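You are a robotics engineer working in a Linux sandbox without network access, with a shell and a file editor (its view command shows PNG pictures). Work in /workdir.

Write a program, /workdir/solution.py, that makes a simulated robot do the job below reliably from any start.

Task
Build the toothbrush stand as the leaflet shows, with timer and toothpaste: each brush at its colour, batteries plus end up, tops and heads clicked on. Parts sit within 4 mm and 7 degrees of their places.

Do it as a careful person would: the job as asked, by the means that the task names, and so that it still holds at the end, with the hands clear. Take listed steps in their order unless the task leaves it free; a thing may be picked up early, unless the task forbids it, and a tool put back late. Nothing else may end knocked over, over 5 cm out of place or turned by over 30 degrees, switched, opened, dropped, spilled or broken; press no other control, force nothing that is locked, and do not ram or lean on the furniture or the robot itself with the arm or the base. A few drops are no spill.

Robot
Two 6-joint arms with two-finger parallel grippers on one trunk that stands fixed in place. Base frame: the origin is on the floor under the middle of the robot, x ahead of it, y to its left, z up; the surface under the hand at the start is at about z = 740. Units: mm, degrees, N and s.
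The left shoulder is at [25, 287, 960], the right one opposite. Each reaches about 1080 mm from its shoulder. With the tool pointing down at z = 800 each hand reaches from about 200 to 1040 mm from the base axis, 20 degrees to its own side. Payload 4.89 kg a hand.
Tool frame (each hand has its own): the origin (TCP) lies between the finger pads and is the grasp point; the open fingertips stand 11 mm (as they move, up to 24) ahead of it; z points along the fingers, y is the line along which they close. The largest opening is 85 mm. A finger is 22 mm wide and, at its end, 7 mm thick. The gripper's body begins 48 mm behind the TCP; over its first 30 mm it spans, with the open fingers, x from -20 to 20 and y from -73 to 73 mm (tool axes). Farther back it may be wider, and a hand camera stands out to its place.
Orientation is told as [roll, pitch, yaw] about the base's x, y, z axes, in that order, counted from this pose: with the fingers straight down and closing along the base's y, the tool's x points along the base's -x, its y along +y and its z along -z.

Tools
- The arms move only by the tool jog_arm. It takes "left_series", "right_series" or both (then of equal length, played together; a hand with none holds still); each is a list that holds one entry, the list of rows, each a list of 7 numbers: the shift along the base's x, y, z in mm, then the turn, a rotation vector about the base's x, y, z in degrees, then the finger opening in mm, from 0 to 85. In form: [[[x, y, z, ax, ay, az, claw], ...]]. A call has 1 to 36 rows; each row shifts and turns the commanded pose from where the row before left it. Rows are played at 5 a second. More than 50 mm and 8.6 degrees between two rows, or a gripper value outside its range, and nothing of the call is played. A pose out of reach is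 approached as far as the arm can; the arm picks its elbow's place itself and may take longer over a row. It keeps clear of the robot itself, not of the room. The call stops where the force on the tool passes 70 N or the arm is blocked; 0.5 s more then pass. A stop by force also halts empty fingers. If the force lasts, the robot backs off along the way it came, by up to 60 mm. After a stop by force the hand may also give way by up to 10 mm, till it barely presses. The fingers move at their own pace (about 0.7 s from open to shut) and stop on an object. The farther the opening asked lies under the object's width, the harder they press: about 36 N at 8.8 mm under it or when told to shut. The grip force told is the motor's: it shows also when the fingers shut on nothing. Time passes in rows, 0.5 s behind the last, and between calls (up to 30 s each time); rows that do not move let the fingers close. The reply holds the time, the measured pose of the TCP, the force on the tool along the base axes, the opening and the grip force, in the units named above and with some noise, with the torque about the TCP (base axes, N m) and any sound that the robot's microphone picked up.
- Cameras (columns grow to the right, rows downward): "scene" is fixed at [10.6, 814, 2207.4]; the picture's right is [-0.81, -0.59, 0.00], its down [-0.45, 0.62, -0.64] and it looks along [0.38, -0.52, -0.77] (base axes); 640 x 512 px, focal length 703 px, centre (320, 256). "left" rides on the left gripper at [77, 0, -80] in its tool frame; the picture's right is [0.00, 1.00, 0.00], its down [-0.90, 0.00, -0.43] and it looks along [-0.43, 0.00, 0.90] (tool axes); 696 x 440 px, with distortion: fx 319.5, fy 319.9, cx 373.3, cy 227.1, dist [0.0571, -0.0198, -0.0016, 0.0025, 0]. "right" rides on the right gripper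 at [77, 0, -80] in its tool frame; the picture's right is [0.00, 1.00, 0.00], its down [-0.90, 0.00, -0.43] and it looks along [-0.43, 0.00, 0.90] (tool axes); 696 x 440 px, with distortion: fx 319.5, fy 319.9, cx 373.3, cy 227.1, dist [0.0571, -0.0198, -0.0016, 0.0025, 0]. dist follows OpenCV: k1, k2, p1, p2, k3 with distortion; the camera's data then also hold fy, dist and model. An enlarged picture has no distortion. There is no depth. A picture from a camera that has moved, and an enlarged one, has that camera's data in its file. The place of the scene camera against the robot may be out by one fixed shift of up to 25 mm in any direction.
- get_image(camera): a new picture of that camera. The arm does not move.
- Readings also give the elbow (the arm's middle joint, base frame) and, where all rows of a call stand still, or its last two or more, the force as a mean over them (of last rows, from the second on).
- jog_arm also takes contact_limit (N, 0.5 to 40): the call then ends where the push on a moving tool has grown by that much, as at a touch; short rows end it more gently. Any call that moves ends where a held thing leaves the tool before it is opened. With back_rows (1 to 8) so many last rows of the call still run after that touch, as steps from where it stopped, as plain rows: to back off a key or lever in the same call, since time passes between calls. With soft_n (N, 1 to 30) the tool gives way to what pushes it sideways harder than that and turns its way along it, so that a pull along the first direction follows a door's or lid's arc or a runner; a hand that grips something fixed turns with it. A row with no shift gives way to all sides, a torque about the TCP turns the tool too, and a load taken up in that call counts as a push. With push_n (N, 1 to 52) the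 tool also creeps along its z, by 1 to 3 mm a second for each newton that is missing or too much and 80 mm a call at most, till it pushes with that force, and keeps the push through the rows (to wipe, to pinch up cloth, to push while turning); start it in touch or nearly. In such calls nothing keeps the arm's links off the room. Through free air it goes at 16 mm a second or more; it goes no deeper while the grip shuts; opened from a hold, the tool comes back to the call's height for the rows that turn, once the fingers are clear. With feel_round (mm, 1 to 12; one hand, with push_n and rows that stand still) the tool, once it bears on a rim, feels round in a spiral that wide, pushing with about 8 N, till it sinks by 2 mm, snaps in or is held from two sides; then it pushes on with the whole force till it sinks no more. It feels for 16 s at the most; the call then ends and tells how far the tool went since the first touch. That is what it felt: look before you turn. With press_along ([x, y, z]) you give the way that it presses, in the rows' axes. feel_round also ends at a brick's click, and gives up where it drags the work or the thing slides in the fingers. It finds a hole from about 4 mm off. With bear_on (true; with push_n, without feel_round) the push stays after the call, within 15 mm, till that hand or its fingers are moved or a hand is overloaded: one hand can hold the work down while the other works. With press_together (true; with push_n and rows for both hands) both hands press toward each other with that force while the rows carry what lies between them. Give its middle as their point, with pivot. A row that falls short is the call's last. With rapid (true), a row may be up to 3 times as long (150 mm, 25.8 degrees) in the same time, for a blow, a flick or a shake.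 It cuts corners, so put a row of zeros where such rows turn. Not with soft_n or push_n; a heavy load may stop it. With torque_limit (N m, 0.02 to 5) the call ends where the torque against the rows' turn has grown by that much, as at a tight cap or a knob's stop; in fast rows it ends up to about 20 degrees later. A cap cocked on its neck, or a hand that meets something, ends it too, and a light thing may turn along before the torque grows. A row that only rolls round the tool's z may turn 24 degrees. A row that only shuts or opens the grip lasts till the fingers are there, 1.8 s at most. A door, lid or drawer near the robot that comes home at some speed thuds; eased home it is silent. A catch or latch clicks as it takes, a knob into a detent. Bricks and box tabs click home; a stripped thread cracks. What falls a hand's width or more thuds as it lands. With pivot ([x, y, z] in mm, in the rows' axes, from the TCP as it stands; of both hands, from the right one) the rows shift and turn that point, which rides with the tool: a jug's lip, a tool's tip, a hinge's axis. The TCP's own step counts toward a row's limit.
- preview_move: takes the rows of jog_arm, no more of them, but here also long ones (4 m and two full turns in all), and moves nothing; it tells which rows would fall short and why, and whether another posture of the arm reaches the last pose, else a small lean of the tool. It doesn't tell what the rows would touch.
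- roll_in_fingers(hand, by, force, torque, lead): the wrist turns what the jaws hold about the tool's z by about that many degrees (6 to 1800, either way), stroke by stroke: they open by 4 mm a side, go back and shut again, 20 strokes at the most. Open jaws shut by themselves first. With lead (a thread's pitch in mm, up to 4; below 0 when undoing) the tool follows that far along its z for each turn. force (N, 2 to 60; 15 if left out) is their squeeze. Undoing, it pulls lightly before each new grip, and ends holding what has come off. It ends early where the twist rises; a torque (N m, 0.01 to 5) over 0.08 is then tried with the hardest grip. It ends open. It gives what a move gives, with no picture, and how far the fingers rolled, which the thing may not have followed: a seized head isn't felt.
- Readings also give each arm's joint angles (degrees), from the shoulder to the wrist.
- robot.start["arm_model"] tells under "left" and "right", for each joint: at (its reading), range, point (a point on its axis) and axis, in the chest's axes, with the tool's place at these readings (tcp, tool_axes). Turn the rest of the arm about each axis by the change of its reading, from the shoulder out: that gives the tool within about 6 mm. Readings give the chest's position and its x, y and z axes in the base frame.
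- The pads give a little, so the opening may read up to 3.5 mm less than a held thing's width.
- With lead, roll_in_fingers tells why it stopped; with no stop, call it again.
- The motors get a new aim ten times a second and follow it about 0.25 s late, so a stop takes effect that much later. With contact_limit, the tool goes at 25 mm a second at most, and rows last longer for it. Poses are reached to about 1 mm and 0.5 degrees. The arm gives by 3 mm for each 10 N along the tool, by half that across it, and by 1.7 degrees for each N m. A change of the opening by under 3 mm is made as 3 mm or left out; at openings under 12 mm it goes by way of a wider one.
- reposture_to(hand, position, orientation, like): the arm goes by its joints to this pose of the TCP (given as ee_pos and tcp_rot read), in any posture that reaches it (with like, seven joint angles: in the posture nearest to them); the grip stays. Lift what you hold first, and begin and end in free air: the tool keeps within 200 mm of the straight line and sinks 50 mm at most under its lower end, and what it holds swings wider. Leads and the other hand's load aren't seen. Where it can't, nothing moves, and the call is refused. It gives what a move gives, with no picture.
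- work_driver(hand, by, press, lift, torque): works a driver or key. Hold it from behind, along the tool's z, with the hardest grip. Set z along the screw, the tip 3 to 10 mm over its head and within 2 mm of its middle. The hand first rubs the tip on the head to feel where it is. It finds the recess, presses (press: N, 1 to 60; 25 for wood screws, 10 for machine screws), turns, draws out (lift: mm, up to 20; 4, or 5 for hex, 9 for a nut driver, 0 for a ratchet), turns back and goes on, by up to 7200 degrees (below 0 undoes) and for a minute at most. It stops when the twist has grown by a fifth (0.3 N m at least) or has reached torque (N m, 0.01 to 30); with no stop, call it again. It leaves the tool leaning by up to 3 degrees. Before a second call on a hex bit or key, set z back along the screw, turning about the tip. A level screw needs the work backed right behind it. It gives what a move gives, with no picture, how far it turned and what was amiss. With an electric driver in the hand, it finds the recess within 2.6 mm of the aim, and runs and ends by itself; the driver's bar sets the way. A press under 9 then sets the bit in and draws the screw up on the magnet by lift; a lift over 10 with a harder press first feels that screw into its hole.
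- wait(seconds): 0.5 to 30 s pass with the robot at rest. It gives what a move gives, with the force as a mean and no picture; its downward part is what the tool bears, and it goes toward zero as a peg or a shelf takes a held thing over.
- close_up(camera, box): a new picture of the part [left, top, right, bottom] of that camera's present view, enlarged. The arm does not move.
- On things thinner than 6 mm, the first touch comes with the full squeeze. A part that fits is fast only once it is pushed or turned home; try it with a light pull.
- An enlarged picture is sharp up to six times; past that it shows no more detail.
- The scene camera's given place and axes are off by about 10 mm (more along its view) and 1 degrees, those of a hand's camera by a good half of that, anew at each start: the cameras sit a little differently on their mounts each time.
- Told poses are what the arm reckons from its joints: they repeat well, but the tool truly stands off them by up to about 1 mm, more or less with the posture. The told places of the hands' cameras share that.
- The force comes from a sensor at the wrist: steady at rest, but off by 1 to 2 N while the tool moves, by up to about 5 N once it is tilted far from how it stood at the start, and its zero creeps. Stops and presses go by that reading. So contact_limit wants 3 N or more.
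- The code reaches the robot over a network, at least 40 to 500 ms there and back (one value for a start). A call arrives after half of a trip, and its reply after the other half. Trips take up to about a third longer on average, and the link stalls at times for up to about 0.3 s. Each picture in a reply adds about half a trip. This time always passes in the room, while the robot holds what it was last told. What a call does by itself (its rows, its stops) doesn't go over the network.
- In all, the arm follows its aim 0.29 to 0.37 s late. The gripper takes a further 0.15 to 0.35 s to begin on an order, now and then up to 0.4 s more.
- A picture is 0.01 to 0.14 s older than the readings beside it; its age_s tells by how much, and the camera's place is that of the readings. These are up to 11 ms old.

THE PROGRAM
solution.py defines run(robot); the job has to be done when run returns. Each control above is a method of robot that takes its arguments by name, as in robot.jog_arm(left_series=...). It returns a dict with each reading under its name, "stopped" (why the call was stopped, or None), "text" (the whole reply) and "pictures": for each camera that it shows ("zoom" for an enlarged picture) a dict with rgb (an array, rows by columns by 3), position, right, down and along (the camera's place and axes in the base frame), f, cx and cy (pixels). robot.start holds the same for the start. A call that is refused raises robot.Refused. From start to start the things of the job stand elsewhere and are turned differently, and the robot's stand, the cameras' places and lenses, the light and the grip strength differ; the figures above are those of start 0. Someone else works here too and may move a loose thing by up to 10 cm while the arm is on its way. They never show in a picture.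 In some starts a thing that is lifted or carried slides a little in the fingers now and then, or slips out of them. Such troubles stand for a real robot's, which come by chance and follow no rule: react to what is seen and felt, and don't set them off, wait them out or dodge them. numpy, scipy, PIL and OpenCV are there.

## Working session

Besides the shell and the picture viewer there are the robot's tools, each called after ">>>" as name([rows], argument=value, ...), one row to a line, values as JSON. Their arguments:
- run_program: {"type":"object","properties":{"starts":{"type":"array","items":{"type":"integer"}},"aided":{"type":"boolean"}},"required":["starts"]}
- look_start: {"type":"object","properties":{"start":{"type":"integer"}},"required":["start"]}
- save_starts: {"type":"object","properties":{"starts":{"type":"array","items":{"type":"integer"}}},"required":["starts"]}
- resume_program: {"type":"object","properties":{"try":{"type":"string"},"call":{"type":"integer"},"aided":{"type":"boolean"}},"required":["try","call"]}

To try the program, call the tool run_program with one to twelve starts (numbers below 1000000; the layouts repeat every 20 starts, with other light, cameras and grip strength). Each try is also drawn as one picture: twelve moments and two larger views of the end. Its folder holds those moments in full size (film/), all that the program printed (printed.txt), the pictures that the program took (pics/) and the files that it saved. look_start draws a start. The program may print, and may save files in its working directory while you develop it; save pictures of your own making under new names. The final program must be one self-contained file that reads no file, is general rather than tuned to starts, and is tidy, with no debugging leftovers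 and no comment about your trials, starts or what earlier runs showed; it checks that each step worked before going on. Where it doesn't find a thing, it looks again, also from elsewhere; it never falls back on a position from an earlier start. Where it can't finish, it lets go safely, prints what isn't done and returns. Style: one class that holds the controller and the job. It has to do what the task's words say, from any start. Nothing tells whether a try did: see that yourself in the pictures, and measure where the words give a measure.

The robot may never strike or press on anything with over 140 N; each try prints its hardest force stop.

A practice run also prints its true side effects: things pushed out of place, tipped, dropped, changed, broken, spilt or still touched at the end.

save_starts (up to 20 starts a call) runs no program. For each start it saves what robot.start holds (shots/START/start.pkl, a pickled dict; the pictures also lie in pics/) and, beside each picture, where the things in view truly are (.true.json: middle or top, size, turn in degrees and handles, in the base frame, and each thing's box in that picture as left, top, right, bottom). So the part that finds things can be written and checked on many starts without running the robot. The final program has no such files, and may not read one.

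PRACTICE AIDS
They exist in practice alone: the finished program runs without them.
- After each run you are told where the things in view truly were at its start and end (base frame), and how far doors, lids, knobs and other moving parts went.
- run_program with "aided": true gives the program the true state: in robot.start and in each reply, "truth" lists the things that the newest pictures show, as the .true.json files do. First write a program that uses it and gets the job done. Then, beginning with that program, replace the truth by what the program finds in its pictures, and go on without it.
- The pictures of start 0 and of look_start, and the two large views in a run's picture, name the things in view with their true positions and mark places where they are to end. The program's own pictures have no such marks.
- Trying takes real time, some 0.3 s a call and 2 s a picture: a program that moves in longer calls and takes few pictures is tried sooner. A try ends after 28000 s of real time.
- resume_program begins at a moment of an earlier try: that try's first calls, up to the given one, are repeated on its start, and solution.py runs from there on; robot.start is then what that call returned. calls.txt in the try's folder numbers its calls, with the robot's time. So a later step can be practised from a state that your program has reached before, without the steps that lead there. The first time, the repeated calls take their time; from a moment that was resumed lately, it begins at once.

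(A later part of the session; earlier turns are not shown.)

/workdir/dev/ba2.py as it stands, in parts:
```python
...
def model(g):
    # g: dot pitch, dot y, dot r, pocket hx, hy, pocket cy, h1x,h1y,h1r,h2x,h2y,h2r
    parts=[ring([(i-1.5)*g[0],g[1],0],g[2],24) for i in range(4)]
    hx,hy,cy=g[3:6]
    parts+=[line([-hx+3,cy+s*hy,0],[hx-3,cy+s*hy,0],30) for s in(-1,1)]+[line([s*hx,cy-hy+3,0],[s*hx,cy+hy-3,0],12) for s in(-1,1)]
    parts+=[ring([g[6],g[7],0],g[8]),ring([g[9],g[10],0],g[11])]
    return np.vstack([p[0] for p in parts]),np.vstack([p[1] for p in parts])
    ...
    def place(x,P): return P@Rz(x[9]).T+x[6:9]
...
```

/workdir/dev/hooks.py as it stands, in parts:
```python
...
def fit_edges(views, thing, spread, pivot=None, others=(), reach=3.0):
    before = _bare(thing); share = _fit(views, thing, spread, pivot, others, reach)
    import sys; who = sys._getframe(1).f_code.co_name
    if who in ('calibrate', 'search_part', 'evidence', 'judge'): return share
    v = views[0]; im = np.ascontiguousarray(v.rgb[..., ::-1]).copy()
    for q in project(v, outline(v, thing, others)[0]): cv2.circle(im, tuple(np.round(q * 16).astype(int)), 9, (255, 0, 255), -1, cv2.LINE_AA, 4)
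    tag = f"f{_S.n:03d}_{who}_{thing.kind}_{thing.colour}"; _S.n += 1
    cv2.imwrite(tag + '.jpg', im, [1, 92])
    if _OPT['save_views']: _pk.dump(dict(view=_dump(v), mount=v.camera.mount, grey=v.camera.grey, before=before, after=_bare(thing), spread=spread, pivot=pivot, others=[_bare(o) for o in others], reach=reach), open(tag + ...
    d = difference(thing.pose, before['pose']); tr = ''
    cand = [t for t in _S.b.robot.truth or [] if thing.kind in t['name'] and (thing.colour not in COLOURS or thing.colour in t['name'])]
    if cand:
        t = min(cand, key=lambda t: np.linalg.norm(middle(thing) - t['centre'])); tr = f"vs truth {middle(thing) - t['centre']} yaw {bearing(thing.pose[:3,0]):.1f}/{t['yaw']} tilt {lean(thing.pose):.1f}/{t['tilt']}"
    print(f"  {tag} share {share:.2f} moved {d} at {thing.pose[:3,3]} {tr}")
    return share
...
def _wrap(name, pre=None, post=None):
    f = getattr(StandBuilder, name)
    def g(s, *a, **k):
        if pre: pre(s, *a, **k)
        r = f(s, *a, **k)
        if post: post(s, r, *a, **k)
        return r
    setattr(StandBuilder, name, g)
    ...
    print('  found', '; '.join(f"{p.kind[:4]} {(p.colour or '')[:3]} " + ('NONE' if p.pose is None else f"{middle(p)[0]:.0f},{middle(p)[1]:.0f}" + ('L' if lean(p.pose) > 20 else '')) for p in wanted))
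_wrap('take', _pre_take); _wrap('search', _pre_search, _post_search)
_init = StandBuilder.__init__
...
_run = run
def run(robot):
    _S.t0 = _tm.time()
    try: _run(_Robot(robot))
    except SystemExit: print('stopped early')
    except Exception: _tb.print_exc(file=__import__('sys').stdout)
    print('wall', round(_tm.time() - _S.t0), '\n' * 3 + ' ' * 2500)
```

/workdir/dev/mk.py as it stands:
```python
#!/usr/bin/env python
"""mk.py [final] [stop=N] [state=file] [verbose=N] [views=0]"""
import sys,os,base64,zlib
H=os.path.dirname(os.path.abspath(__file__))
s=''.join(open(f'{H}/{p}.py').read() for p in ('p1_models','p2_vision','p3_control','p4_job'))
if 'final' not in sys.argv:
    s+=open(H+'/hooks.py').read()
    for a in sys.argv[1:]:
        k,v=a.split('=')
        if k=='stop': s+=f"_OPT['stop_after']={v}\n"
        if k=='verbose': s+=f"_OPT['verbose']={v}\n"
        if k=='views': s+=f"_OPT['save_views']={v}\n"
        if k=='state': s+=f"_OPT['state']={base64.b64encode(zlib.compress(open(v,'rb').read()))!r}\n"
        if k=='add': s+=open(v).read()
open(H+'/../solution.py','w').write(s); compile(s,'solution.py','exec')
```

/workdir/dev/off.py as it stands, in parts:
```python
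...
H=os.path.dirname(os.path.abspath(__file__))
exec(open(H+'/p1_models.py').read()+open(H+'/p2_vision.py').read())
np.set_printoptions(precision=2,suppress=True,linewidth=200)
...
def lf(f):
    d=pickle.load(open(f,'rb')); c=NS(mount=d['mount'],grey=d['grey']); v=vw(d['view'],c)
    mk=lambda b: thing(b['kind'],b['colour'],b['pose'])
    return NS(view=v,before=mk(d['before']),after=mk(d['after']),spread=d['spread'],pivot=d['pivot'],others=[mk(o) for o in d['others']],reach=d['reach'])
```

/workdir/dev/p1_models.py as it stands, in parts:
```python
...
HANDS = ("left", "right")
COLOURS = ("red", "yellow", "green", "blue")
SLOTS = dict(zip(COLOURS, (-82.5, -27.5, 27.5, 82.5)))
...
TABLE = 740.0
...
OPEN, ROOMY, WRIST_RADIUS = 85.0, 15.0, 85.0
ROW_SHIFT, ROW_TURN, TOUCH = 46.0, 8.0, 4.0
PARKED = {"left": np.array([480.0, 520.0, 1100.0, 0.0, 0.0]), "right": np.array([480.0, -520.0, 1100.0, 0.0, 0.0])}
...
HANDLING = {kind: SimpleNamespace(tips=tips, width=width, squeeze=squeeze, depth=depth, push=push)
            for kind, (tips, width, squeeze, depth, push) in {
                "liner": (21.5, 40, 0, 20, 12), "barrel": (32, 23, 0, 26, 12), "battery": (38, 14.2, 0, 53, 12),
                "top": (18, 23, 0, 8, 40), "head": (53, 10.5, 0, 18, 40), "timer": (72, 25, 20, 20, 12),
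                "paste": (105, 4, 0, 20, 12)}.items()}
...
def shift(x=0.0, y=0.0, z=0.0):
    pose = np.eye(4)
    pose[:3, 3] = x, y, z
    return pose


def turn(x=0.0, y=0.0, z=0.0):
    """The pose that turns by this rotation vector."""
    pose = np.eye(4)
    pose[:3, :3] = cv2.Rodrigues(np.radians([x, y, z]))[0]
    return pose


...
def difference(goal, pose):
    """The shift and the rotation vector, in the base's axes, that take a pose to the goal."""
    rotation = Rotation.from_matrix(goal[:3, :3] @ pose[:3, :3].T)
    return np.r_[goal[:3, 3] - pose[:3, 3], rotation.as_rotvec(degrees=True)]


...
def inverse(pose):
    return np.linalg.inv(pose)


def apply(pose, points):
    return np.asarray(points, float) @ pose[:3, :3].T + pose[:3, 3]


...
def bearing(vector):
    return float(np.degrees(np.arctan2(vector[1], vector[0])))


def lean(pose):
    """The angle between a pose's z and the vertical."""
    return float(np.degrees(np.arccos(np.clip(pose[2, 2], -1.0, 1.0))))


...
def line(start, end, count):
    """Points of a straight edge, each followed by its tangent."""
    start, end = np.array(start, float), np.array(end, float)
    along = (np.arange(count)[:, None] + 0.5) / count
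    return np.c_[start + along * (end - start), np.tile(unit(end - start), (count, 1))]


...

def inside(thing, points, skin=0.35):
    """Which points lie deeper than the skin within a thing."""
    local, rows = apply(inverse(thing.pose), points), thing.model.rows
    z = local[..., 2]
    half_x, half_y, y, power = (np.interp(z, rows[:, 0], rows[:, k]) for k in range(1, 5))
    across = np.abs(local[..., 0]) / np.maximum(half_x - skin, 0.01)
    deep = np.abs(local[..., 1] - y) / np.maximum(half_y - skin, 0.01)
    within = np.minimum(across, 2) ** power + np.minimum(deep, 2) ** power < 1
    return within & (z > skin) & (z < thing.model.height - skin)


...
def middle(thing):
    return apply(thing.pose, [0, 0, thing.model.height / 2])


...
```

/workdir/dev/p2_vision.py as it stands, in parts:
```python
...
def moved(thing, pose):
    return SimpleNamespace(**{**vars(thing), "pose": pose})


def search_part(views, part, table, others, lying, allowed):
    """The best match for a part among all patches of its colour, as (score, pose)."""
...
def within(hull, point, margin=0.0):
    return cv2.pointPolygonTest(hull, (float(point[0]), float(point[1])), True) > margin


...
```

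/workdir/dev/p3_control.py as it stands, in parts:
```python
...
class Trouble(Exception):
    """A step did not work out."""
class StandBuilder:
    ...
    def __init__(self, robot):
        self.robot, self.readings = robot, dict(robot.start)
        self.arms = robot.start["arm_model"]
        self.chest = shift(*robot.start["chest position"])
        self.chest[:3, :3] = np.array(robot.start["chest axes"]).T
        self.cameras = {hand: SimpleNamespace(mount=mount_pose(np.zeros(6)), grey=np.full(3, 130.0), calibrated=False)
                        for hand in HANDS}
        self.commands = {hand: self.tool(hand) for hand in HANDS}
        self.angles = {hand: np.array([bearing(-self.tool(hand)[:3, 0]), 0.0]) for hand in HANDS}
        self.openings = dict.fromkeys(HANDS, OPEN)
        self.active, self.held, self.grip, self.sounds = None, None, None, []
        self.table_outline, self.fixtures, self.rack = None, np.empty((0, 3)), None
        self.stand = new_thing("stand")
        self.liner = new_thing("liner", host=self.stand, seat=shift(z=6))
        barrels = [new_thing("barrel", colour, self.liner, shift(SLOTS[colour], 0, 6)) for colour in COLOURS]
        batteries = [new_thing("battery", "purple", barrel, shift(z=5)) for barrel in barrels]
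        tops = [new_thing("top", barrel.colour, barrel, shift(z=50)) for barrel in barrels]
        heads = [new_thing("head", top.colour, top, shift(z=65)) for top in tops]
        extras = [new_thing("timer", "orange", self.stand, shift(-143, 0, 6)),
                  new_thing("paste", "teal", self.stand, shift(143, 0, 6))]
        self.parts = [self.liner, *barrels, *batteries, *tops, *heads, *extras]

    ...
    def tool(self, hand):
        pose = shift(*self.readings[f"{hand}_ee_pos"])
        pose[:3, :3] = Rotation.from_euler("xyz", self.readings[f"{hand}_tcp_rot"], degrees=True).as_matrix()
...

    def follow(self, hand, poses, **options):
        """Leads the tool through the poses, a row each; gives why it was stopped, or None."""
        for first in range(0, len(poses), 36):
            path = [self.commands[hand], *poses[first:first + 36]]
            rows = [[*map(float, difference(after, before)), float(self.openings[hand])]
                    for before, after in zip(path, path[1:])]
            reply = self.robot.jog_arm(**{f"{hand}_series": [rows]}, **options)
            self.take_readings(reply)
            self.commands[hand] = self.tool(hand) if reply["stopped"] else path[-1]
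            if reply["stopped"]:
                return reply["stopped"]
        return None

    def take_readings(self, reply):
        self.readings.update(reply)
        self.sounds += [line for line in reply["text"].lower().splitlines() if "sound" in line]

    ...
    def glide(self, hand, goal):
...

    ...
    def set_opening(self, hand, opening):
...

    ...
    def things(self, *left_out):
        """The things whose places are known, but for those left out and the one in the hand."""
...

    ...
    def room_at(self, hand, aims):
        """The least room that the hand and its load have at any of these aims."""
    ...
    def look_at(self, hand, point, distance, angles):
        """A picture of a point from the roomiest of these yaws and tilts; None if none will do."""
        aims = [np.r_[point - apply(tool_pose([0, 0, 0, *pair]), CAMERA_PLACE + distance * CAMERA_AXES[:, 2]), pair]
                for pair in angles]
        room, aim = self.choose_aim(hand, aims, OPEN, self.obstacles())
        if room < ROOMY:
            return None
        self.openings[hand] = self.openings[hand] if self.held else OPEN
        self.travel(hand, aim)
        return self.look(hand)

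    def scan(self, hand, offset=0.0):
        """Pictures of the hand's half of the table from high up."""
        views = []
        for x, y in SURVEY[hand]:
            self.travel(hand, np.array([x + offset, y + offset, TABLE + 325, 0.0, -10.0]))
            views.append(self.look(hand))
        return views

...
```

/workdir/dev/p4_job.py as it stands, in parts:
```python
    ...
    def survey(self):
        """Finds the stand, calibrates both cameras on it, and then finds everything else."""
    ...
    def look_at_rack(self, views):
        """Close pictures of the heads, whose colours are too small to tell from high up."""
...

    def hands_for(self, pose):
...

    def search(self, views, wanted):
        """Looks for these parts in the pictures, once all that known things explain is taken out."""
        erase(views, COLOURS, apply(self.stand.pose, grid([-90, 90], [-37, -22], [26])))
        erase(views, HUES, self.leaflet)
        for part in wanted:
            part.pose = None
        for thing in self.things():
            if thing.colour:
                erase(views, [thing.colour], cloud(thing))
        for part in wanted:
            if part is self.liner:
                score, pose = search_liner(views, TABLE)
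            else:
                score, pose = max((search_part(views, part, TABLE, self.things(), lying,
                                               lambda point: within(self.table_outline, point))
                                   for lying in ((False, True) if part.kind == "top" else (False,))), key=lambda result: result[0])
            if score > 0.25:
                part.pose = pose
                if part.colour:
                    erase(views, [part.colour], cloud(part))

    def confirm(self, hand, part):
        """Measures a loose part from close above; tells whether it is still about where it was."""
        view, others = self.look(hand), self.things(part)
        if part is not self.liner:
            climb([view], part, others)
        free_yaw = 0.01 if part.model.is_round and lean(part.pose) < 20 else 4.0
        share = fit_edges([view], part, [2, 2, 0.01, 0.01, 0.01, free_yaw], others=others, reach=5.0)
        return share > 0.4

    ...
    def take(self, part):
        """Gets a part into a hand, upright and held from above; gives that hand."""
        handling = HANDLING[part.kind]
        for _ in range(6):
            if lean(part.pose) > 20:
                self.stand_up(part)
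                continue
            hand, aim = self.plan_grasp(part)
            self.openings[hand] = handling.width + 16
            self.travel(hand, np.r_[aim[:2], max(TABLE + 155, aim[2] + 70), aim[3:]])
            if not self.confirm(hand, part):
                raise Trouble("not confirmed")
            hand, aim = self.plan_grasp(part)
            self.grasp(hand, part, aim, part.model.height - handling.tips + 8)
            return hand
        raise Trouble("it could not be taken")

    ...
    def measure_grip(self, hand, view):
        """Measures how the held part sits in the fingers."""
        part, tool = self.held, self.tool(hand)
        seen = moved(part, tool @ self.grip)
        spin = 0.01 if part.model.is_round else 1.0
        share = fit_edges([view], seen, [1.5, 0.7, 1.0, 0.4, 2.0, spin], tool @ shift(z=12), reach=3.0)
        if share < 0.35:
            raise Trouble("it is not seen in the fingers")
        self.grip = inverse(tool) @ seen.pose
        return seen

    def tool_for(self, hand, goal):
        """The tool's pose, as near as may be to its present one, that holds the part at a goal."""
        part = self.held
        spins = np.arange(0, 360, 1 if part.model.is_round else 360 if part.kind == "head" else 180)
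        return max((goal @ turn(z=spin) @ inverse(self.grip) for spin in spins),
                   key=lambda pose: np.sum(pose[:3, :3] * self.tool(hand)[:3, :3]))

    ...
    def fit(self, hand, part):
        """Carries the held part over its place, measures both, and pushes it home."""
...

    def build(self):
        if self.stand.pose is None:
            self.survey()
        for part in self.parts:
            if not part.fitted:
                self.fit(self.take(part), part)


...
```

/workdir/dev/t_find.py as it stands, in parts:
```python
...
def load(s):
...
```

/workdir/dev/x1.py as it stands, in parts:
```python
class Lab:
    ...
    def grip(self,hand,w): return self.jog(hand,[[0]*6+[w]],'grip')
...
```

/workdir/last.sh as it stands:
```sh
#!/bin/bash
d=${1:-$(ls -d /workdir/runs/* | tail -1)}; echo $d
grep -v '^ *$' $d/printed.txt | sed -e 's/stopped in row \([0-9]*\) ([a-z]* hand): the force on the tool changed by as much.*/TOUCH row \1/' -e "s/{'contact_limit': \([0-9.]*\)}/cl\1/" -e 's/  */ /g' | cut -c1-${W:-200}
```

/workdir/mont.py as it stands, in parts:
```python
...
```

```bash
cd /workdir; ./last.sh | head -90
```

```text
/workdir/runs/012_start7
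== take barrel red call 88 t 164.0 wall 0
 f004_confirm_barrel_red share 0.67 moved [-0.58 -0.49 -0. -0. -0. 0. ] at [688.27 -19.41 740. ] vs truth [ 0.27 -0.41 -0. ] yaw 0.0/149.0 tilt 0.0/0
 #93 t174.8 l n7 d[ 0. 0. -34.03] cl8.0 -> [688.2, -19.2, 795.8] [0.0, 0.3, -0.3] F[0.0, 0.0, 0.2] o39.2/0.0 
 #94 t176.4 l n1 d[0. 0. 0.] -> [688.2, -19.2, 796.0] [0.0, 0.2, -0.3] F[0.1, -0.2, 0.4] o22.6/47.3 
 f005_measure_grip_barrel_red share 0.98 moved [-0.11 0.03 0.07 -0.01 -0.98 0. ] at [542.77 27.53 823.07] vs truth [-0.73 0.53 0.07] yaw 0.0/149.0 tilt 1.0/0
 f006_measure_host_liner_None share 0.90 moved [-0.63 -0.31 0.24 0. 0. -0.04] at [542.53 -55.43 746.02] vs truth [-0.47 0.58 0.02] yaw -90.1/-90.0 tilt 0.0/0
 #99 t186.7 l n19 d[ 0. 0. -36.87] cl12 -> [543.8, 27.1, 805.9] [0.0, 0.9, -0.3] F[-2.2, 0.7, 9.7] o22.6/46.9 
RESULT barrel red left to go -2.036960919553735 []
 #100 t188.5 l n1 d[0. 0. 0.] -> [543.9, 27.1, 805.9] [0.0, 0.9, -0.3] F[-0.3, -0.3, 0.6] o33.3/0.0 
 f007_fit_barrel_red share 0.95 moved [-1.38 0.58 -0. -0. -0. 0. ] at [541.7 27.51 752.02] vs truth [-1.3 0.51 2.02] yaw -90.1/148.0 tilt 0.0/0
== take barrel yellow call 103 t 191.0 wall 22
 f008_confirm_barrel_yellow share 0.71 moved [-0.62 -0.46 0. -0. -0. -0. ] at [648.02 119.11 740. ] vs truth [0.02 0.11 0. ] yaw -0.0/-72.0 tilt 0.0/0
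 #108 t199.4 l n7 d[ 0. 0. -33.88] cl8.0 -> [647.7, 119.2, 795.8] [0.0, 0.2, -0.3] F[-0.3, -0.2, 0.6] o39.2/0.0 
 #109 t200.9 l n1 d[0. 0. 0.] -> [647.7, 119.2, 795.9] [0.0, 0.2, -0.3] F[-0.3, -0.3, 0.6] o21.8/46.2 
 f009_measure_grip_barrel_yellow share 0.98 moved [-0.12 -0.29 0.12 0.6 -0.72 -0. ] at [542.34 -28.13 824.12] vs truth [-0.06 -0.54 0.11] yaw 44.8/-27.0 tilt 1.1/0
 f010_measure_host_liner_None share 0.95 moved [ 0.51 -0.57 -0.2 -0. 0. 0.04] at [543.03 -56. 745.82] vs truth [ 0.03 0. -0.18] yaw -90.0/-90.0 tilt 0.0/0
 #118 t219.3 l n19 d[ 0. 0. -37.12] cl12 -> [543.9, -28.0, 806.0] [0.1, 1.2, 44.8] F[-0.2, -0.5, 0.8] o21.8/46.8 TOUCH row 19
RESULT barrel yellow left to go -1.5937172822303864 []
 #119 t220.5 l n1 d[0. 0. 0.] -> [543.9, -27.9, 806.0] [0.1, 1.2, 44.8] F[-0.3, -0.7, -0.2] o32.9/0.1 
 f011_fit_barrel_yellow share 0.97 moved [-0.92 -0.85 -0. 0. -0. 0. ] at [542.39 -29.6 751.82] vs truth [-0.61 -1.6 1.82] yaw -90.1/-27.0 tilt 0.0/0
== take barrel green call 122 t 223.0 wall 53
 f012_confirm_barrel_green share 0.59 moved [-0.93 -0.17 -0. 0. -0. -0. ] at [470.56 386.81 740. ] vs truth [-0.44 -0.19 -0. ] yaw -0.0/-7.0 tilt 0.0/0
 #127 t233.2 l n7 d[ 0. 0. -33.85] cl8.0 -> [470.4, 387.0, 796.5] [-0.2, 0.0, -0.3] F[0.2, -1.0, 0.2] o38.9/0.0 
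 #128 t234.8 l n1 d[0. 0. 0.] -> [470.4, 387.0, 796.6] [-0.2, 0.0, -0.3] F[0.3, -0.9, 0.5] o22.6/46.7 
 f013_measure_grip_barrel_green share 0.94 moved [ 0.3 0.07 -0.01 0.6 -0.74 -0. ] at [543.15 -83.37 823.39] vs truth [-0.23 -0.82 -0.62] yaw 44.9/38.0 tilt 1.2/0
 f014_measure_host_liner_None share 0.97 moved [-0.07 -0.12 -0. -0. 0. -0.02] at [542.96 -56.12 745.81] vs truth [-0.04 -0.12 -0.19] yaw -90.0/-90.0 tilt 0.0/0
 #133 t247.7 l n19 d[ 0. 0. -37.02] cl12 -> [543.3, -83.7, 806.4] [-0.3, 0.7, 44.7] F[-2.1, -0.5, 9.6] o22.6/46.7 
RESULT barrel green left to go -2.026392901974077 []
 #134 t249.5 l n1 d[0. 0. 0.] -> [543.2, -83.6, 806.3] [-0.4, 0.8, 44.6] F[-0.2, -1.5, 0.7] o33.3/0.0 
 f015_fit_barrel_green share 0.97 moved [-1.33 -0.83 -0. 0. -0. 0. ] at [542.1 -85.03 751.81] vs truth [-0.9 -1.03 1.81] yaw -90.1/40.0 tilt 0.0/0
== take barrel blue call 137 t 252.0 wall 77
 f016_confirm_barrel_blue share 0.66 moved [-1.21 0.01 -0. 0. -0. 0. ] at [369.44 212.29 740. ] vs truth [-0.56 0.29 -0. ] yaw 0.0/-3.0 tilt 0.0/0
 #142 t261.6 l n7 d[ 0. 0. -33.82] cl8.0 -> [369.4, 212.1, 795.8] [0.0, -0.1, -0.2] F[0.2, -1.1, 0.3] o39.2/0.0 
 #143 t263.2 l n1 d[0. 0. 0.] -> [369.4, 212.1, 795.9] [0.0, -0.1, -0.2] F[0.2, -1.3, 0.7] o21.8/47.4 
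 f017_measure_grip_barrel_blue share 0.96 moved [ 0.51 -0.03 -0.01 0.64 -0.69 0. ] at [ 543.42 -138.84 823.19] vs truth [-0.04 -0.13 0.19] yaw 45.2/42.0 tilt 1.1/0
 f018_measure_host_liner_None share 0.92 moved [-0.23 -0.23 0.19 -0. -0. 0.06] at [542.73 -56.35 746.01] vs truth [-0.27 -0.35 0.01] yaw -90.0/-90.0 tilt 0.0/0
 #153 t283.5 l n19 d[ 0. 0. -37.] cl12 -> [543.1, -138.4, 806.0] [0.2, 0.8, 44.9] F[-2.6, 0.6, 9.0] o21.8/47.0 
RESULT barrel blue left to go -1.915034397276827 []
 #154 t285.5 l n1 d[0. 0. 0.] -> [543.1, -138.4, 806.0] [0.2, 0.9, 44.9] F[-0.8, -0.8, 0.4] o32.9/0.1 
 f019_fit_barrel_blue share 0.96 moved [-1.3 -1.34 -0. 0. -0. 0. ] at [ 541.45 -140.09 752.01] vs truth [-1.55 -2.09 2.01] yaw -90.1/43.0 tilt 0.0/0
== take battery purple call 157 t 288.0 wall 112
 f020_confirm_battery_purple share 0.80 moved [ 0.26 -0.51 -0. 0. -0. -0. ] at [661.81 404.32 740. ] vs truth [-0.19 0.32 0.15] yaw -0.0/52.0 tilt 0.0/0
 #162 t298.8 l n5 d[ 0. 0. -20.02] cl8.0 -> [661.1, 404.7, 802.0] [0.1, -0.2, -0.4] F[-0.4, -0.7, 0.0] o30.0/0.1 
 #163 t300.4 l n1 d[0. 0. 0.] -> [661.1, 404.8, 802.1] [0.2, -0.2, -0.4] F[-0.2, -0.6, 0.3] o14.1/46.7 
 #164 t301.8 l n20 d[-120.72 -376.41 118.58] -> [661.8, 404.3, 895.1] [0.2, -0.3, -0.4] F[0.4, -0.9, -0.2] o0.0/37.1 stopped in row 4 (left hand): the held thing left the tool; the commanded pose is n
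Traceback (most recent call last):
 File "solution.py", line 1296, in run
 try: _run(_Robot(robot))
 ~~~~^^^^^^^^^^^^^^^
 File "solution.py", line 1217, in run
 StandBuilder(robot).build()
 ~~~~~~~~~~~~~~~~~~~~~~~~~^^
 File "solution.py", line 1213, in build
 self.fit(self.take(part), part)
 ~~~~~~~~^^^^^^^^^^^^^^^^^^^^^^^
 File "solution.py", line 1181, in fit
 self.travel(hand, next((hover for hover in hovers if self.room_at(hand, [hover]) > 10), hovers[-1]))
 ~~~~~~~~~~~^^^^^^^^^^^^^^^^^^^^^^^^^^^^^^^^^^^^^^^^^^^^^^^^^^^^^^^^^^^^^^^^^^^^^^^^^^^^^^^^^^^^^^^^^
 File "solution.py", line 904, in travel
 self.run_through(hand, poses + straight(poses[-1], tool_pose(aim)))
 ~~~~~~~~~~~~~~~~^^^^^^^^^^^^^^^^^^^^^^^^^^^^^^^^^^^^^^^^^^^^^^^^^^^
 File "solution.py", line 798, in run_through
 raise Trouble(f"the {hand} arm did not arrive: {stopped or 'out of reach'}")
<run_path>.Trouble: the left arm did not arrive: stopped in row 4 (left hand): the held thing left the tool; the commanded pose is now the measured one
wall 121 
```

```bash
cd /workdir; python mont.py /tmp/m.png 3 0.8 runs/012_start7/f00[4-9]*.jpg; cd dev; python - <<'EOF'
from off import *
c=pickle.load(open('cams7.pkl','rb'))
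for f in sorted(glob.glob('../runs/012_start7/f*measure_grip*.pkl')):
    for name in ('run','16'):
        r=lf(f)
        if name=='16': r.view.camera.mount=c['l'].mount
        out=[]
        for dz in (0,3,6,10):
            t=moved(r.before,shift(z=dz)@r.before.pose); s=fit_edges([r.view],t,[2,1.5,4,0.4,2,.01],r.pivot,r.others,4.0)
            d=difference(inverse(r.view.tool)@t.pose,inverse(r.view.tool)@r.before.pose)
            out.append(f"{s:.2f} {d[:5]}")
        print(f[-14:],name,' | '.join(out))
EOF
```

```text
barrel_red.pkl run 0.97 [ 0.2   0.03 -0.3   0.01 -1.06] | 0.97 [ 0.4   0.02 -0.78 -0.01 -1.23] | 0.75 [ 2.36  0.02 -4.46  0.02  2.92] | 0.86 [  1.51   0.03 -10.81  -0.05   1.28]
barrel_red.pkl 16 0.98 [-0.36  0.21 -0.62  0.05 -0.96] | 0.97 [-0.2   0.2  -1.02  0.03 -1.12] | 0.97 [-0.14  0.21 -1.31  0.03 -1.26] | 0.91 [  1.04   0.19 -11.2   -0.06   1.4 ]
rel_yellow.pkl run 0.98 [ 0.54 -0.14 -0.71  0.09 -1.16] | 0.99 [ 0.66 -0.15 -1.    0.08 -1.26] | 0.74 [ 1.91 -0.15 -5.56  0.03  1.73] | 0.70 [  1.93  -0.11 -10.6    0.1    1.74]
rel_yellow.pkl 16 0.98 [-0.09  0.04 -0.92  0.11 -1.05] | 0.99 [ 0.04  0.04 -1.24  0.11 -1.17] | 0.80 [ 2.31 -0.02 -5.47 -0.01  2.97] | 0.75 [  2.05  -0.03 -11.08   0.14   2.38]
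rrel_green.pkl run 0.94 [-0.24 -0.16 -0.04  0.09 -0.97] | 0.94 [-0.06 -0.13 -0.57  0.06 -1.18] | 0.68 [-0.47 -0.28 -5.92  0.17 -0.5 ] | 0.78 [  0.62  -0.24 -10.15   0.03   1.46]
rrel_green.pkl 16 0.94 [-0.73  0.05 -0.67  0.1  -1.04] | 0.95 [-0.65  0.05 -0.86  0.08 -1.1 ] | 0.94 [-0.46  0.06 -1.33  0.09 -1.27] | 0.80 [ -0.13  -0.11 -10.8    0.03   1.09]
arrel_blue.pkl run 0.93 [-0.32 -0.4  -0.03  0.05 -0.95] | 0.94 [-0.05 -0.38 -0.58  0.04 -1.12] | 0.70 [-0.83 -0.58 -5.87  0.16 -0.7 ] | 0.76 [  0.64  -0.59 -10.2    0.07   1.43]
arrel_blue.pkl 16 0.93 [-0.85 -0.2  -0.4   0.06 -0.88] | 0.95 [-0.66 -0.19 -0.92  0.05 -1.09] | 0.95 [-0.51 -0.19 -1.27  0.05 -1.21] | 0.71 [-0.83 -0.38 -7.27  0.05 -0.95]
```

View /tmp/m.png

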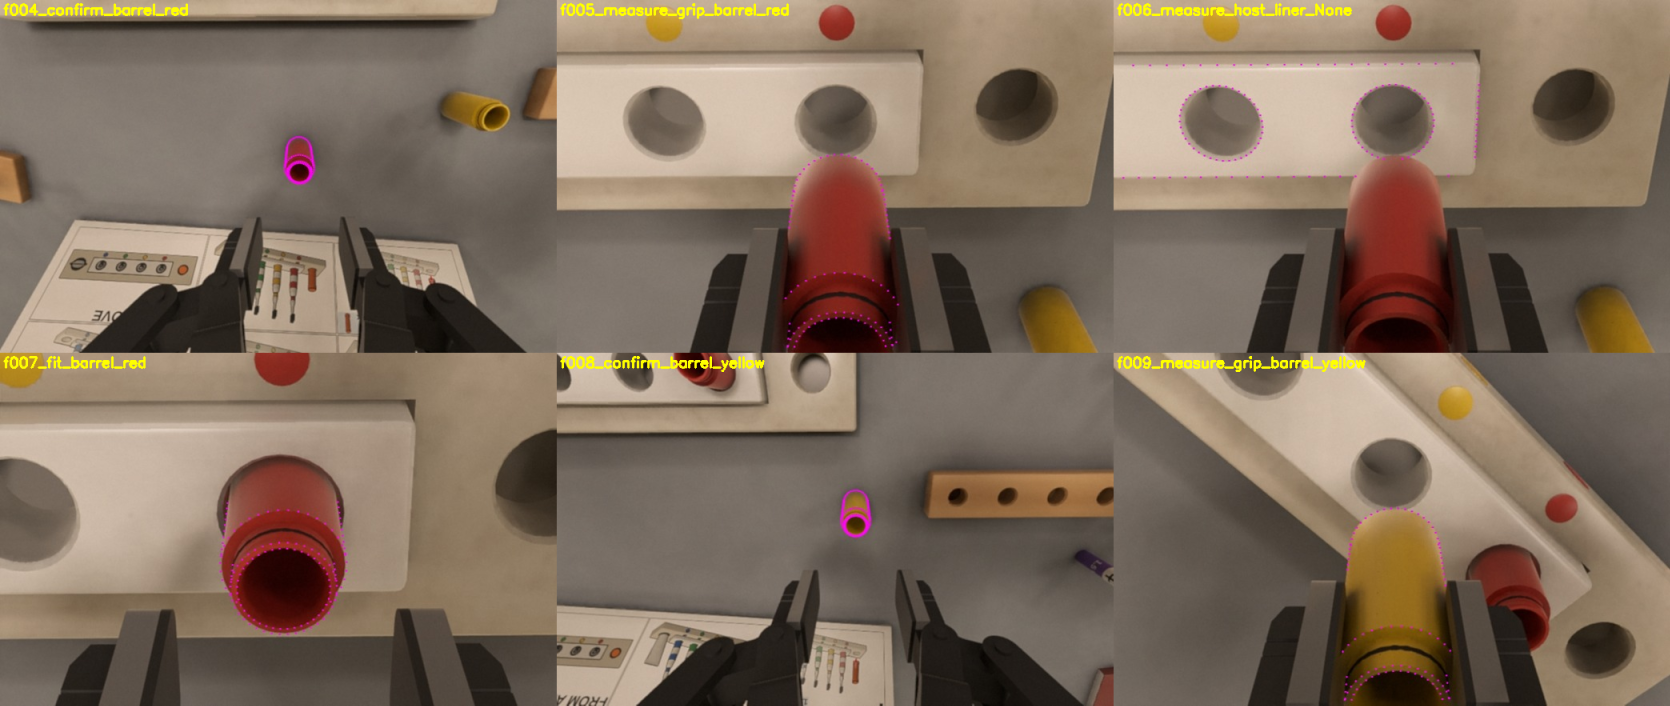

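```bash
cd /workdir/dev; python - <<'EOF'
s=open('p3_control.py').read()
s=s.replace("shift(SLOTS[colour], 0, 6)","shift(SLOTS[colour], 0, 4)")
s=s.replace('''            if reply["stopped"]:
                return reply["stopped"]
''','''            if self.held and self.readings[f"{hand}_opening"] < HANDLING[self.held.kind].width - 3.9:
                self.held.pose, self.held = self.tool(hand) @ self.grip, None
                raise Trouble("it slipped out of the fingers")
            if reply["stopped"]:
                return reply["stopped"]
''')
s=s.replace('''        if room < ROOMY:
            return None
        self.openings[hand] = self.openings[hand] if self.held else OPEN
''','''        self.openings[hand] = self.openings[hand] if self.held else OPEN
        if room < ROOMY or self.room_at(hand, [aim]) < ROOMY:
            return None
''')
s=s.replace('''    def scan(self, hand, offset=0.0):''','''    def look_around(self, hand, place):
        """Pictures of the table around a place, from three sides."""
        views = [self.look_at(hand, np.r_[place[0] + ahead, place[1] + aside, TABLE], 390,
                              [(yaw, tilt) for yaw in (0, 45, -45, 90, -90)])
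                 for ahead, aside, tilt in ((0, -90, -15), (0, 90, -15), (-20, 0, -40))]
        return [view for view in views if view]

    def scan(self, hand, offset=0.0):''')
open('p3_control.py','w').write(s)
s=open('p1_models.py').read()
s=s.replace('"barrel": (32, 23, 0, 26, 12)','"barrel": (34, 23, 0, 28, 12)')
open('p1_models.py','w').write(s)
s=open('p4_job.py').read()
s=s.replace('''                score, pose = max((search_part(views, part, TABLE, self.things(), lying,
                                               lambda point: within(self.table_outline, point))
                                   for lying in ((False, True) if part.kind == "top" else (False,))), key=lambda result: result[0])
''','''                allowed = lambda point: within(self.table_outline, point)
                score, pose = search_part(views, part, TABLE, self.things(), False, allowed)
                if part.kind == "top" or score < 0.5 or len(wanted) < 5:
                    score, pose = max((score, pose), search_part(views, part, TABLE, self.things(), True, allowed), key=lambda result: result[0])
''')
s=s.replace('''    def confirm(self, hand, part):''','''    def seek(self, part):
        """Looks for a part that is not where it was: around that place first, then over the whole table."""
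        if part.pose is not None:
            self.search(self.look_around(self.hands_for(part.pose)[0], middle(part)), [part])
        for offset in (0.0, -70.0, 70.0):
            if part.pose is None:
                views = [view for hand in HANDS for view in self.scan(hand, offset)]
                self.search(views + self.look_at_rack(views), [other for other in self.parts if not other.fitted])
        if part.pose is None:
            raise Trouble("it was not found")

    def confirm(self, hand, part):''')
s=s.replace('''            if not self.confirm(hand, part):
                raise Trouble("not confirmed")
            hand, aim''','''            if not self.confirm(hand, part):
                raise Trouble("it is not where it was seen")
            hand, aim''')
a=s.index("        seen = moved(part, tool @ self.grip)\n        spin"); b=s.index("    def tool_for")
s=s[:a]+'''        spin, expected = 0.01 if part.model.is_round else 1.0, tool @ self.grip
        seen = moved(part, expected)
        share = fit_edges([view], seen, [1.5, 1.0, 0.5, 0.15, 1.0, spin], tool @ shift(z=12))
        for slide in (2, 5, 8, 12, 16):
            slid = moved(part, shift(z=-slide) @ expected)
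            slid_share = fit_edges([view], slid, [2, 1.0, 2.5, 0.15, 3.0, spin], tool @ shift(z=12), reach=4.0) - 0.04
            if slid_share > share:
                share, seen = slid_share, slid
        if share < 0.35:
            raise Trouble("it is not seen in the fingers")
        if lean(seen.pose @ inverse(expected)) < 2:
            seen.pose = shift(*seen.pose[:3, 3] - expected[:3, 3]) @ expected if part.model.is_round else \\
                shift(*seen.pose[:3, 3]) @ turn(z=bearing(seen.pose[:3, 0]) - bearing(expected[:3, 0])) @ shift(*-expected[:3, 3]) @ expected
        self.grip = inverse(tool) @ seen.pose
        return seen

'''+s[b:]
a=s.index("    def build(self):"); b=s.index("def run(robot)")
s=s[:a]+'''    def place(self, part):
        """Brings a part to its place, trying anew after each trouble; tells whether that worked."""
        for attempt in range(ATTEMPTS):
            try:
                if not self.held and (attempt or part.pose is None):
                    self.seek(part)
                self.fit(self.active if self.held else self.take(part), part)
                return True
            except Trouble as trouble:
                print(f"{name(part)}: {trouble}")
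                if "did not go in" in str(trouble): raise
                if not self.held:
                    self.set_opening(self.active, HANDLING[part.kind].width + 16)
                self.glide(self.active, shift(z=40) @ self.tool(self.active))
        return False

    def build(self):
        if self.stand.pose is None:
            self.survey()
        for part in self.parts:
            if not part.fitted and not self.place(part):
                return


'''+s[b:]
open('p4_job.py','w').write(s)
s=open('p1_models.py').read()
s=s.replace('''def inside(thing''','''def name(part):
    if part.kind == "battery":
        return f"the battery of the {part.host.colour} brush"
    return f"the {part.colour} {part.kind}" if part.colour in COLOURS else f"the {part.kind}"


def inside(thing''').replace("ROW_SHIFT, ROW_TURN, TOUCH =","ATTEMPTS = 6\nROW_SHIFT, ROW_TURN, TOUCH =")
open('p1_models.py','w').write(s)
s=open('hooks.py').read()
s=s.replace("""    if who in ('calibrate', 'search_part', 'evidence', 'judge'): return share""","""    if who in ('calibrate', 'search_part', 'evidence', 'judge') or (who == 'measure_grip' and spread[2] > 1): return share""")
s=s.replace("_wrap('take', _pre_take);","""def _post_grip(s, r, hand, view):
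    print('  grip', apply(s.grip, [0, 0, 0]), 'axis', s.grip[:3, 2] * 57.3, 'x', s.grip[:3, 0] * 57.3)
_wrap('measure_grip', None, _post_grip); _wrap('take', _pre_take);""")
open('hooks.py','w').write(s)
EOF
python - <<'EOF'
import pickle,numpy as np
f='/workdir/runs/012_start7/state_157.pkl'; st=pickle.load(open(f,'rb'))
for i in range(2,6): st['things'][i][0][2,3]=750
pickle.dump(st,open(f,'wb'))
EOF
python mk.py state=../runs/012_start7/state_157.pkl
```

```text
(no output)
```

>>> resume_program(try="012_start7", call=157, aided=true)

```text
start 7: the program ran to its end; ended at 478 s after 120 calls; force stops 0; side effects: none; picture: runs/013_start7/film.png
truly, at the start (base frame, mm): stone stand middle [543.0, -55.0, 753.0], turned -90.0 degrees; white liner middle [379.0, -28.0, 756.0], turned -90.0 degrees; red brush barrel middle [688.0, -19.0, 769.0], turned 149.0 degrees; brush battery middle [530.0, 347.0, 765.0], turned 41.0 degrees; yellow brush barrel middle [648.0, 119.0, 769.0], turned -72.0 degrees; brush battery middle [496.0, 281.0, 765.0], turned -15.0 degrees; green brush barrel middle [471.0, 387.0, 769.0], turned -7.0 degrees; brush battery middle [709.0, 359.0, 765.0], turned -92.0 degrees; blue brush barrel middle [370.0, 212.0, 769.0], turned -3.0 degrees; brush battery middle [662.0, 404.0, 765.0], turned 52.0 degrees; sand timer middle [438.0, 51.0, 782.0], turned 34.0 degrees; mint toothpaste middle [410.0, -198.0, 800.0], turned 25.0 degrees; red motor top middle [441.0, -335.0, 751.0], turned -156.0 degrees; red brush head middle [672.0, -440.0, 789.0], turned -106.0 degrees; yellow motor top middle [435.0, -410.0, 751.0], turned -174.0 degrees; yellow brush head middle [684.0, -397.0, 789.0], turned -106.0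 degrees
truly, at the end (base frame, mm): stone stand middle [543.0, -55.0, 753.0], turned -90.0 degrees; white liner middle [543.0, -56.0, 762.0], turned -90.0 degrees; red brush barrel middle [543.0, 27.0, 779.0], turned 148.0 degrees; brush battery middle [530.0, 347.0, 765.0], turned 41.0 degrees; yellow brush barrel middle [543.0, -28.0, 779.0], turned -27.0 degrees; brush battery middle [496.0, 281.0, 765.0], turned -15.0 degrees; green brush barrel middle [543.0, -84.0, 779.0], turned 40.0 degrees; brush battery middle [629.0, 322.0, 767.0], turned -79.0 degrees; blue brush barrel middle [543.0, -138.0, 779.0], turned 43.0 degrees; brush battery middle [543.0, 28.0, 795.0], turned 47.0 degrees; sand timer middle [438.0, 51.0, 782.0], turned 34.0 degrees; mint toothpaste middle [410.0, -198.0, 800.0], turned 25.0 degrees; red motor top middle [441.0, -335.0, 751.0], turned -156.0 degrees; red brush head middle [672.0, -440.0, 789.0], turned -106.0 degrees; yellow motor top middle [435.0, -410.0, 751.0], turned -174.0 degrees; yellow brush head middle [684.0, -397.0, 789.0], turned -106.0 degrees
```

```bash
cd /workdir; ./last.sh | grep -v "cl8.0.*0.[01] *$" | head -90
```

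```text
/workdir/runs/013_start7
== take battery purple call 157 t 288.2 wall 0
 f020_confirm_battery_purple share 0.80 moved [ 0.28 0.05 -0. 0. -0. -0. ] at [661.83 404.18 740. ] vs truth [-0.17 0.18 0.15] yaw -0.0/52.0 tilt 0.0/0
 #163 t300.4 l n1 d[0. 0. 0.] -> [661.8, 404.1, 802.2] [0.1, -0.2, -0.1] F[-0.3, -0.6, 0.3] o14.1/46.6 
 f021_measure_grip_battery_purple share 0.98 moved [-0.15 -0.02 -0.06 0.05 -0.09 0. ] at [541.68 27.46 856.44] vs truth [-0.36 -0.56 -0.41] yaw -0.0/52.0 tilt 0.1/1
 grip [ 0.34 -0.05 62.26] axis [ -0.2 0.1 -57.3] x [-57.3 0.1 0.2]
 f022_measure_host_barrel_red share 0.94 moved [ 1.29 -0.33 -0. -0. 0. 0. ] at [543. 27.19 750. ] vs truth [-0. 0.19 -0. ] yaw -90.1/148.0 tilt 0.0/0
 #168 t312.6 l n19 d[ 0. 0. -41.3] cl12 -> [543.0, 27.5, 833.6] [0.1, -0.2, -0.1] F[0.1, -0.4, -0.5] o14.1/46.9 
RESULT battery purple left to go 16.343322850563595 []
 #169 t313.9 l n1 d[0. 0. 0.] -> [542.9, 27.5, 833.6] [0.1, -0.2, -0.1] F[0.0, -0.4, -0.1] o24.4/0.1 
 f023_fit_battery_purple share 0.00 moved [0. 0. 0. 0. 0. 0.] at [542.88 27.56 755. ] vs truth [ -0.12 -0.44 -14.85] yaw -90.1/47.0 tilt 0.0/0
== take battery purple call 172 t 316.5 wall 21
 f024_confirm_battery_purple share 0.88 moved [ 0.26 -0.75 -0. -0. -0. 0. ] at [708.93 359.02 740. ] vs truth [-0.07 0.02 0.15] yaw 0.0/-92.0 tilt 0.0/0
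 #178 t327.4 l n1 d[0. 0. 0.] -> [708.9, 359.1, 801.8] [0.1, -0.2, -0.1] F[0.0, -0.8, 0.4] o14.1/46.9 
 #179 t328.9 l n21 d[-166.53 -388.59 116.26] -> [708.6, 359.1, 900.6] [0.1, -0.3, -0.1] F[-0.2, -0.7, 0.1] o0.0/38.0 stopped in row 4 (left hand): the held thing left the tool; the commanded pose is n
the battery of the yellow brush: it slipped out of the fingers
 #180 t330.6 l n1 d[0. 0. 0.] -> [708.6, 359.2, 900.7] [0.1, -0.2, -0.1] F[-0.5, -0.6, -0.2] o30.0/0.0 
 found batt pur 703,380L
== take battery purple call 190 t 344.6 wall 41
 f025_confirm_battery_purple share 0.71 moved [-1.55 1.83 -0. -0. -0. -2.88] at [708.76 357.49 747.1 ] vs truth [-0.59 0.83 0.1 ] yaw -78.0/-166.0 tilt 90.0/90
 #198 t361.4 l n1 d[0. 0. 0.] -> [701.0, 388.1, 767.9] [0.0, 45.2, 104.8] F[1.7, 1.3, -1.5] o14.1/46.6 
 f026_measure_grip_battery_purple share 0.79 moved [-0.76 -0.84 -0.76 -0.27 0.46 0. ] at [701.68 380.97 789.9 ] vs truth [-0.95 -0.01 0.04] yaw 30.3/-176.0 tilt 0.8/1
 grip [ 8.76 -0.02 37.47] axis [-42.52 -0.18 -38.41] x [-38.41 0. 42.52]
 #203 t373.2 l n11 d[ 0. 0. -16.] cl4.0 -> [682.7, 370.4, 771.3] [-0.3, -48.1, 30.3] F[2.0, 1.7, -0.3] o14.1/46.5 TOUCH row 11
 #204 t374.5 l n1 d[0. 0. 0.] -> [682.7, 370.4, 771.3] [-0.3, -48.1, 30.3] F[2.0, 1.6, -0.1] o30.3/0.0 
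 f027_confirm_battery_purple share 0.87 moved [ 0.34 0.77 -0. -0. -0. 0. ] at [702.17 381.4 740. ] vs truth [0.17 0.4 0.15] yaw 30.1/-176.0 tilt 0.0/0
 #210 t385.4 l n1 d[0. 0. 0.] -> [702.3, 381.2, 801.9] [0.0, 0.1, -0.1] F[0.0, -0.9, 1.0] o14.1/47.0 
 #211 t388.1 l n22 d[-159.6 -411.14 116.36] -> [664.5, 284.8, 919.0] [0.2, 0.0, -0.1] F[0.3, -0.3, 0.9] o0.0/38.0 heard: thud stopped in row 11 (left hand): the held thing left the tool; the commanded
the battery of the yellow brush: it slipped out of the fingers
 #212 t389.5 l n1 d[0. 0. 0.] -> [664.5, 284.7, 919.2] [0.1, 0.1, -0.1] F[0.2, -0.5, 1.3] o30.0/0.0 
 found batt pur 631,322L
== take battery purple call 222 t 403.3 wall 84
 f028_confirm_battery_purple share 0.59 moved [-1.87 -0.89 0. 0. -0. -0.75] at [653.76 325.78 747.1 ] vs truth [ -0.06 -0.27 -19.9 ] yaw 8.6/-79.0 tilt 90.0/90
the battery of the yellow brush: there is no room to stand it up
 #228 t412.6 l n1 d[0. 0. 0.] -> [652.4, 321.7, 894.7] [-0.1, 20.2, 0.1] F[-0.5, -2.2, 1.3] o30.3/0.0 
 found batt pur 632,324L
== take battery purple call 238 t 425.8 wall 101
 f029_confirm_battery_purple share 0.59 moved [-2.49 -1.3 0. 0. -0. -0.8 ] at [653.4 325.38 747.1 ] vs truth [ -0.43 -0.64 -19.9 ] yaw 8.2/-79.0 tilt 90.0/90
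the battery of the yellow brush: there is no room to stand it up
 #244 t433.7 l n1 d[0. 0. 0.] -> [652.9, 324.1, 894.5] [0.0, 19.9, -0.1] F[-1.2, -1.9, 1.2] o30.3/0.2 
 found batt pur 631,324L
== take battery purple call 254 t 446.9 wall 116
 f030_confirm_battery_purple share 0.58 moved [-2.38 -0.83 0. 0. -0. -0.75] at [653.66 325.82 747.1 ] vs truth [ -0.16 -0.22 -19.9 ] yaw 8.5/-79.0 tilt 90.0/90
the battery of the yellow brush: there is no room to stand it up
 #260 t454.9 l n1 d[0. 0. 0.] -> [653.1, 323.9, 894.7] [0.2, 20.1, -0.1] F[-0.6, -2.5, 1.8] o30.3/0.1 
 found batt pur 632,324L
== take battery purple call 270 t 468.1 wall 132
 f031_confirm_battery_purple share 0.57 moved [ 0.01 -0.37 0. 0. -0. -0.72] at [653.45 325.57 747.1 ] vs truth [ -0.37 -0.49 -19.9 ] yaw 8.7/-79.0 tilt 90.0/90
the battery of the yellow brush: there is no room to stand it up
 #276 t476.2 l n1 d[0. 0. 0.] -> [652.8, 323.8, 894.4] [0.1, 19.9, 0.2] F[-0.9, -2.2, 1.5] o30.7/0.1 
wall 138 
```

```bash
cd /workdir/dev
python - <<'EOF'
s=open('p3_control.py').read()
s=s.replace('barrel, shift(z=5))','barrel, shift(z=20))').replace('if "sound" in line]','if line.startswith("heard")]')
open('p3_control.py','w').write(s)
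s=open('p1_models.py').read()
s=s.replace('"barrel": (34, 23, 0, 28, 12), "battery": (38, 14.2, 0, 53, 12)','"barrel": (30, 23, 0, 28, 12), "battery": (32, 14.2, 0, 38, 12)').replace('"top": (18, 23, 0, 8, 40), "head": (53, 10.5, 0, 18, 40)','"top": (16, 23, 0, 20, 40), "head": (48, 10.5, 0, 18, 40)')
open('p1_models.py','w').write(s)
EOF
python mk.py
```

```text
(no output)
```

>>> run_program(starts=[2], aided=true)

```text
start 2: the program ran to its end; ended at 198 s after 84 calls; force stops 0; side effects: ws timer on the floor; ws liner is still touched; picture: runs/014_start2/film.png
truly, at the start (base frame, mm): stone stand middle [525.0, -99.0, 753.0], turned -91.0 degrees; white liner middle [425.0, -180.0, 756.0], turned 86.0 degrees; red brush barrel middle [654.0, 100.0, 769.0], turned 166.0 degrees; brush battery middle [601.0, 312.0, 765.0], turned 17.0 degrees; yellow brush barrel middle [659.0, 34.0, 769.0], turned 154.0 degrees; brush battery middle [603.0, -38.0, 765.0], turned 60.0 degrees; green brush barrel middle [494.0, 161.0, 769.0], turned -135.0 degrees; brush battery middle [838.0, 135.0, 765.0], turned 51.0 degrees; blue brush barrel middle [736.0, 55.0, 769.0], turned -165.0 degrees; brush battery middle [614.0, 273.0, 765.0], turned 110.0 degrees; sand timer middle [435.0, -30.0, 782.0], turned 161.0 degrees; mint toothpaste middle [498.0, -332.0, 800.0], turned 2.0 degrees; red motor top middle [600.0, -316.0, 781.0], turned -91.0 degrees; red brush head middle [727.0, -531.0, 789.0], turned -82.0 degrees; yellow motor top middle [590.0, -622.0, 751.0], turned -122.0 degrees; yellow brush head middle [721.0, -488.0, 789.0], turned -82.0 degrees
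truly, at the end (base frame, mm): stone stand middle [525.0, -99.0, 753.0], turned -91.0 degrees; white liner middle [525.0, -99.0, 771.0], turned 89.0 degrees; red brush barrel middle [654.0, 100.0, 769.0], turned 166.0 degrees; brush battery middle [601.0, 312.0, 765.0], turned 17.0 degrees; yellow brush barrel middle [659.0, 34.0, 769.0], turned 154.0 degrees; brush battery middle [603.0, -38.0, 765.0], turned 60.0 degrees; green brush barrel middle [494.0, 161.0, 769.0], turned -135.0 degrees; brush battery middle [838.0, 135.0, 765.0], turned 51.0 degrees; blue brush barrel middle [736.0, 55.0, 769.0], turned -165.0 degrees; brush battery middle [614.0, 273.0, 765.0], turned 110.0 degrees; sand timer middle [874.0, 432.0, 13.0], turned -55.0 degrees; mint toothpaste middle [498.0, -332.0, 800.0], turned 2.0 degrees; red motor top middle [600.0, -316.0, 781.0], turned -91.0 degrees; red brush head middle [727.0, -531.0, 789.0], turned -82.0 degrees; yellow motor top middle [590.0, -622.0, 751.0], turned -122.0 degrees; yellow brush head middle [721.0, -488.0, 789.0], turned -82.0 degrees
```

```bash
cd /workdir; ./last.sh | grep -v "cl8.0.*0.[01] *$" | grep -v "n1 d\[0. 0. 0.\]" | cut -c1-175 | head -120
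```

```text
/workdir/runs/014_start2
 calibrate 10 q 0.81 mount [-0.67 -3.56 -0.84 0.33 -0.16 0.17] stand [524.86 -99.02 740.31] -90.76
 calibrate 10 q 0.63 mount [-2.89 2.66 10.9 -0.12 -0. 0.28] stand [525.33 -98.43 740.11] -90.63
 found line 426,-180; barr red 654,100; barr yel 660,34; barr gre 495,162; barr blu 737,56; batt pur 839,135; batt pur 601,313; batt pur 603,-36; batt pur 613,273; top red 600
== take liner None call 69 t 147.6 wall 110
 f000_confirm_liner_None share 0.78 moved [-0.39 -0.31 0. -0. 0. -1.39] at [ 425.61 -180.31 740. ] vs truth [ 0.61 -0.31 0. ] yaw 85.6/86.0 tilt 0.0/0
 f001_measure_grip_liner_None share 0.87 moved [ 0.42 0.06 0.09 0.01 -0. -0.03] at [445.84 -97.22 824.79] vs truth [-0.13 -0.31 -0.21] yaw 89.1/89.0 tilt 0.3/0
 grip [-0.24 -0.21 44.91] axis [ 0. 0. -57.3] x [-57.3 -0.02 -0. ]
 f002_measure_host_stand_None share 1.00 moved [-0.39 -1.18 0.05 0. 0. -0.17] at [524.94 -99.61 740.16] vs truth [-0.06 -0.61 0.16] yaw -90.8/-91.0 tilt 0.0/0
 #81 t190.2 r n4 d[ 0.25 0.29 -0.49] -> [525.7, -99.1, 817.7] [-0.7, 0.4, 90.0] F[2.3, 1.1, 2.1] o40.0/47.4 heard: thud 
 #84 t197.6 r n18 d[ 0. 0. -30.8] cl12 -> [524.6, -101.2, 799.3] [0.3, -0.2, 89.3] F[-0.3, -0.4, -0.8] o40.0/47.1 TOUCH row 13
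RESULT liner None left to go 8.230536757237019 ['heard: thud']
the liner: it did not go in
Traceback (most recent call last):
 File "solution.py", line 1351, in run
 try: _run(_Robot(robot))
 ~~~~^^^^^^^^^^^^^^^
 File "solution.py", line 1270, in run
 StandBuilder(robot).build()
 ~~~~~~~~~~~~~~~~~~~~~~~~~^^
 File "solution.py", line 1265, in build
 if not part.fitted and not self.place(part):
 ~~~~~~~~~~^^^^^^
 File "solution.py", line 1251, in place
 self.fit(self.active if self.held else self.take(part), part)
 ~~~~~~~~^^^^^^^^^^^^^^^^^^^^^^^^^^^^^^^^^^^^^^^^^^^^^^^^^^^^^
 File "solution.py", line 1237, in fit
 raise Trouble("it did not go in")
<run_path>.Trouble: it did not go in
wall 145 
```

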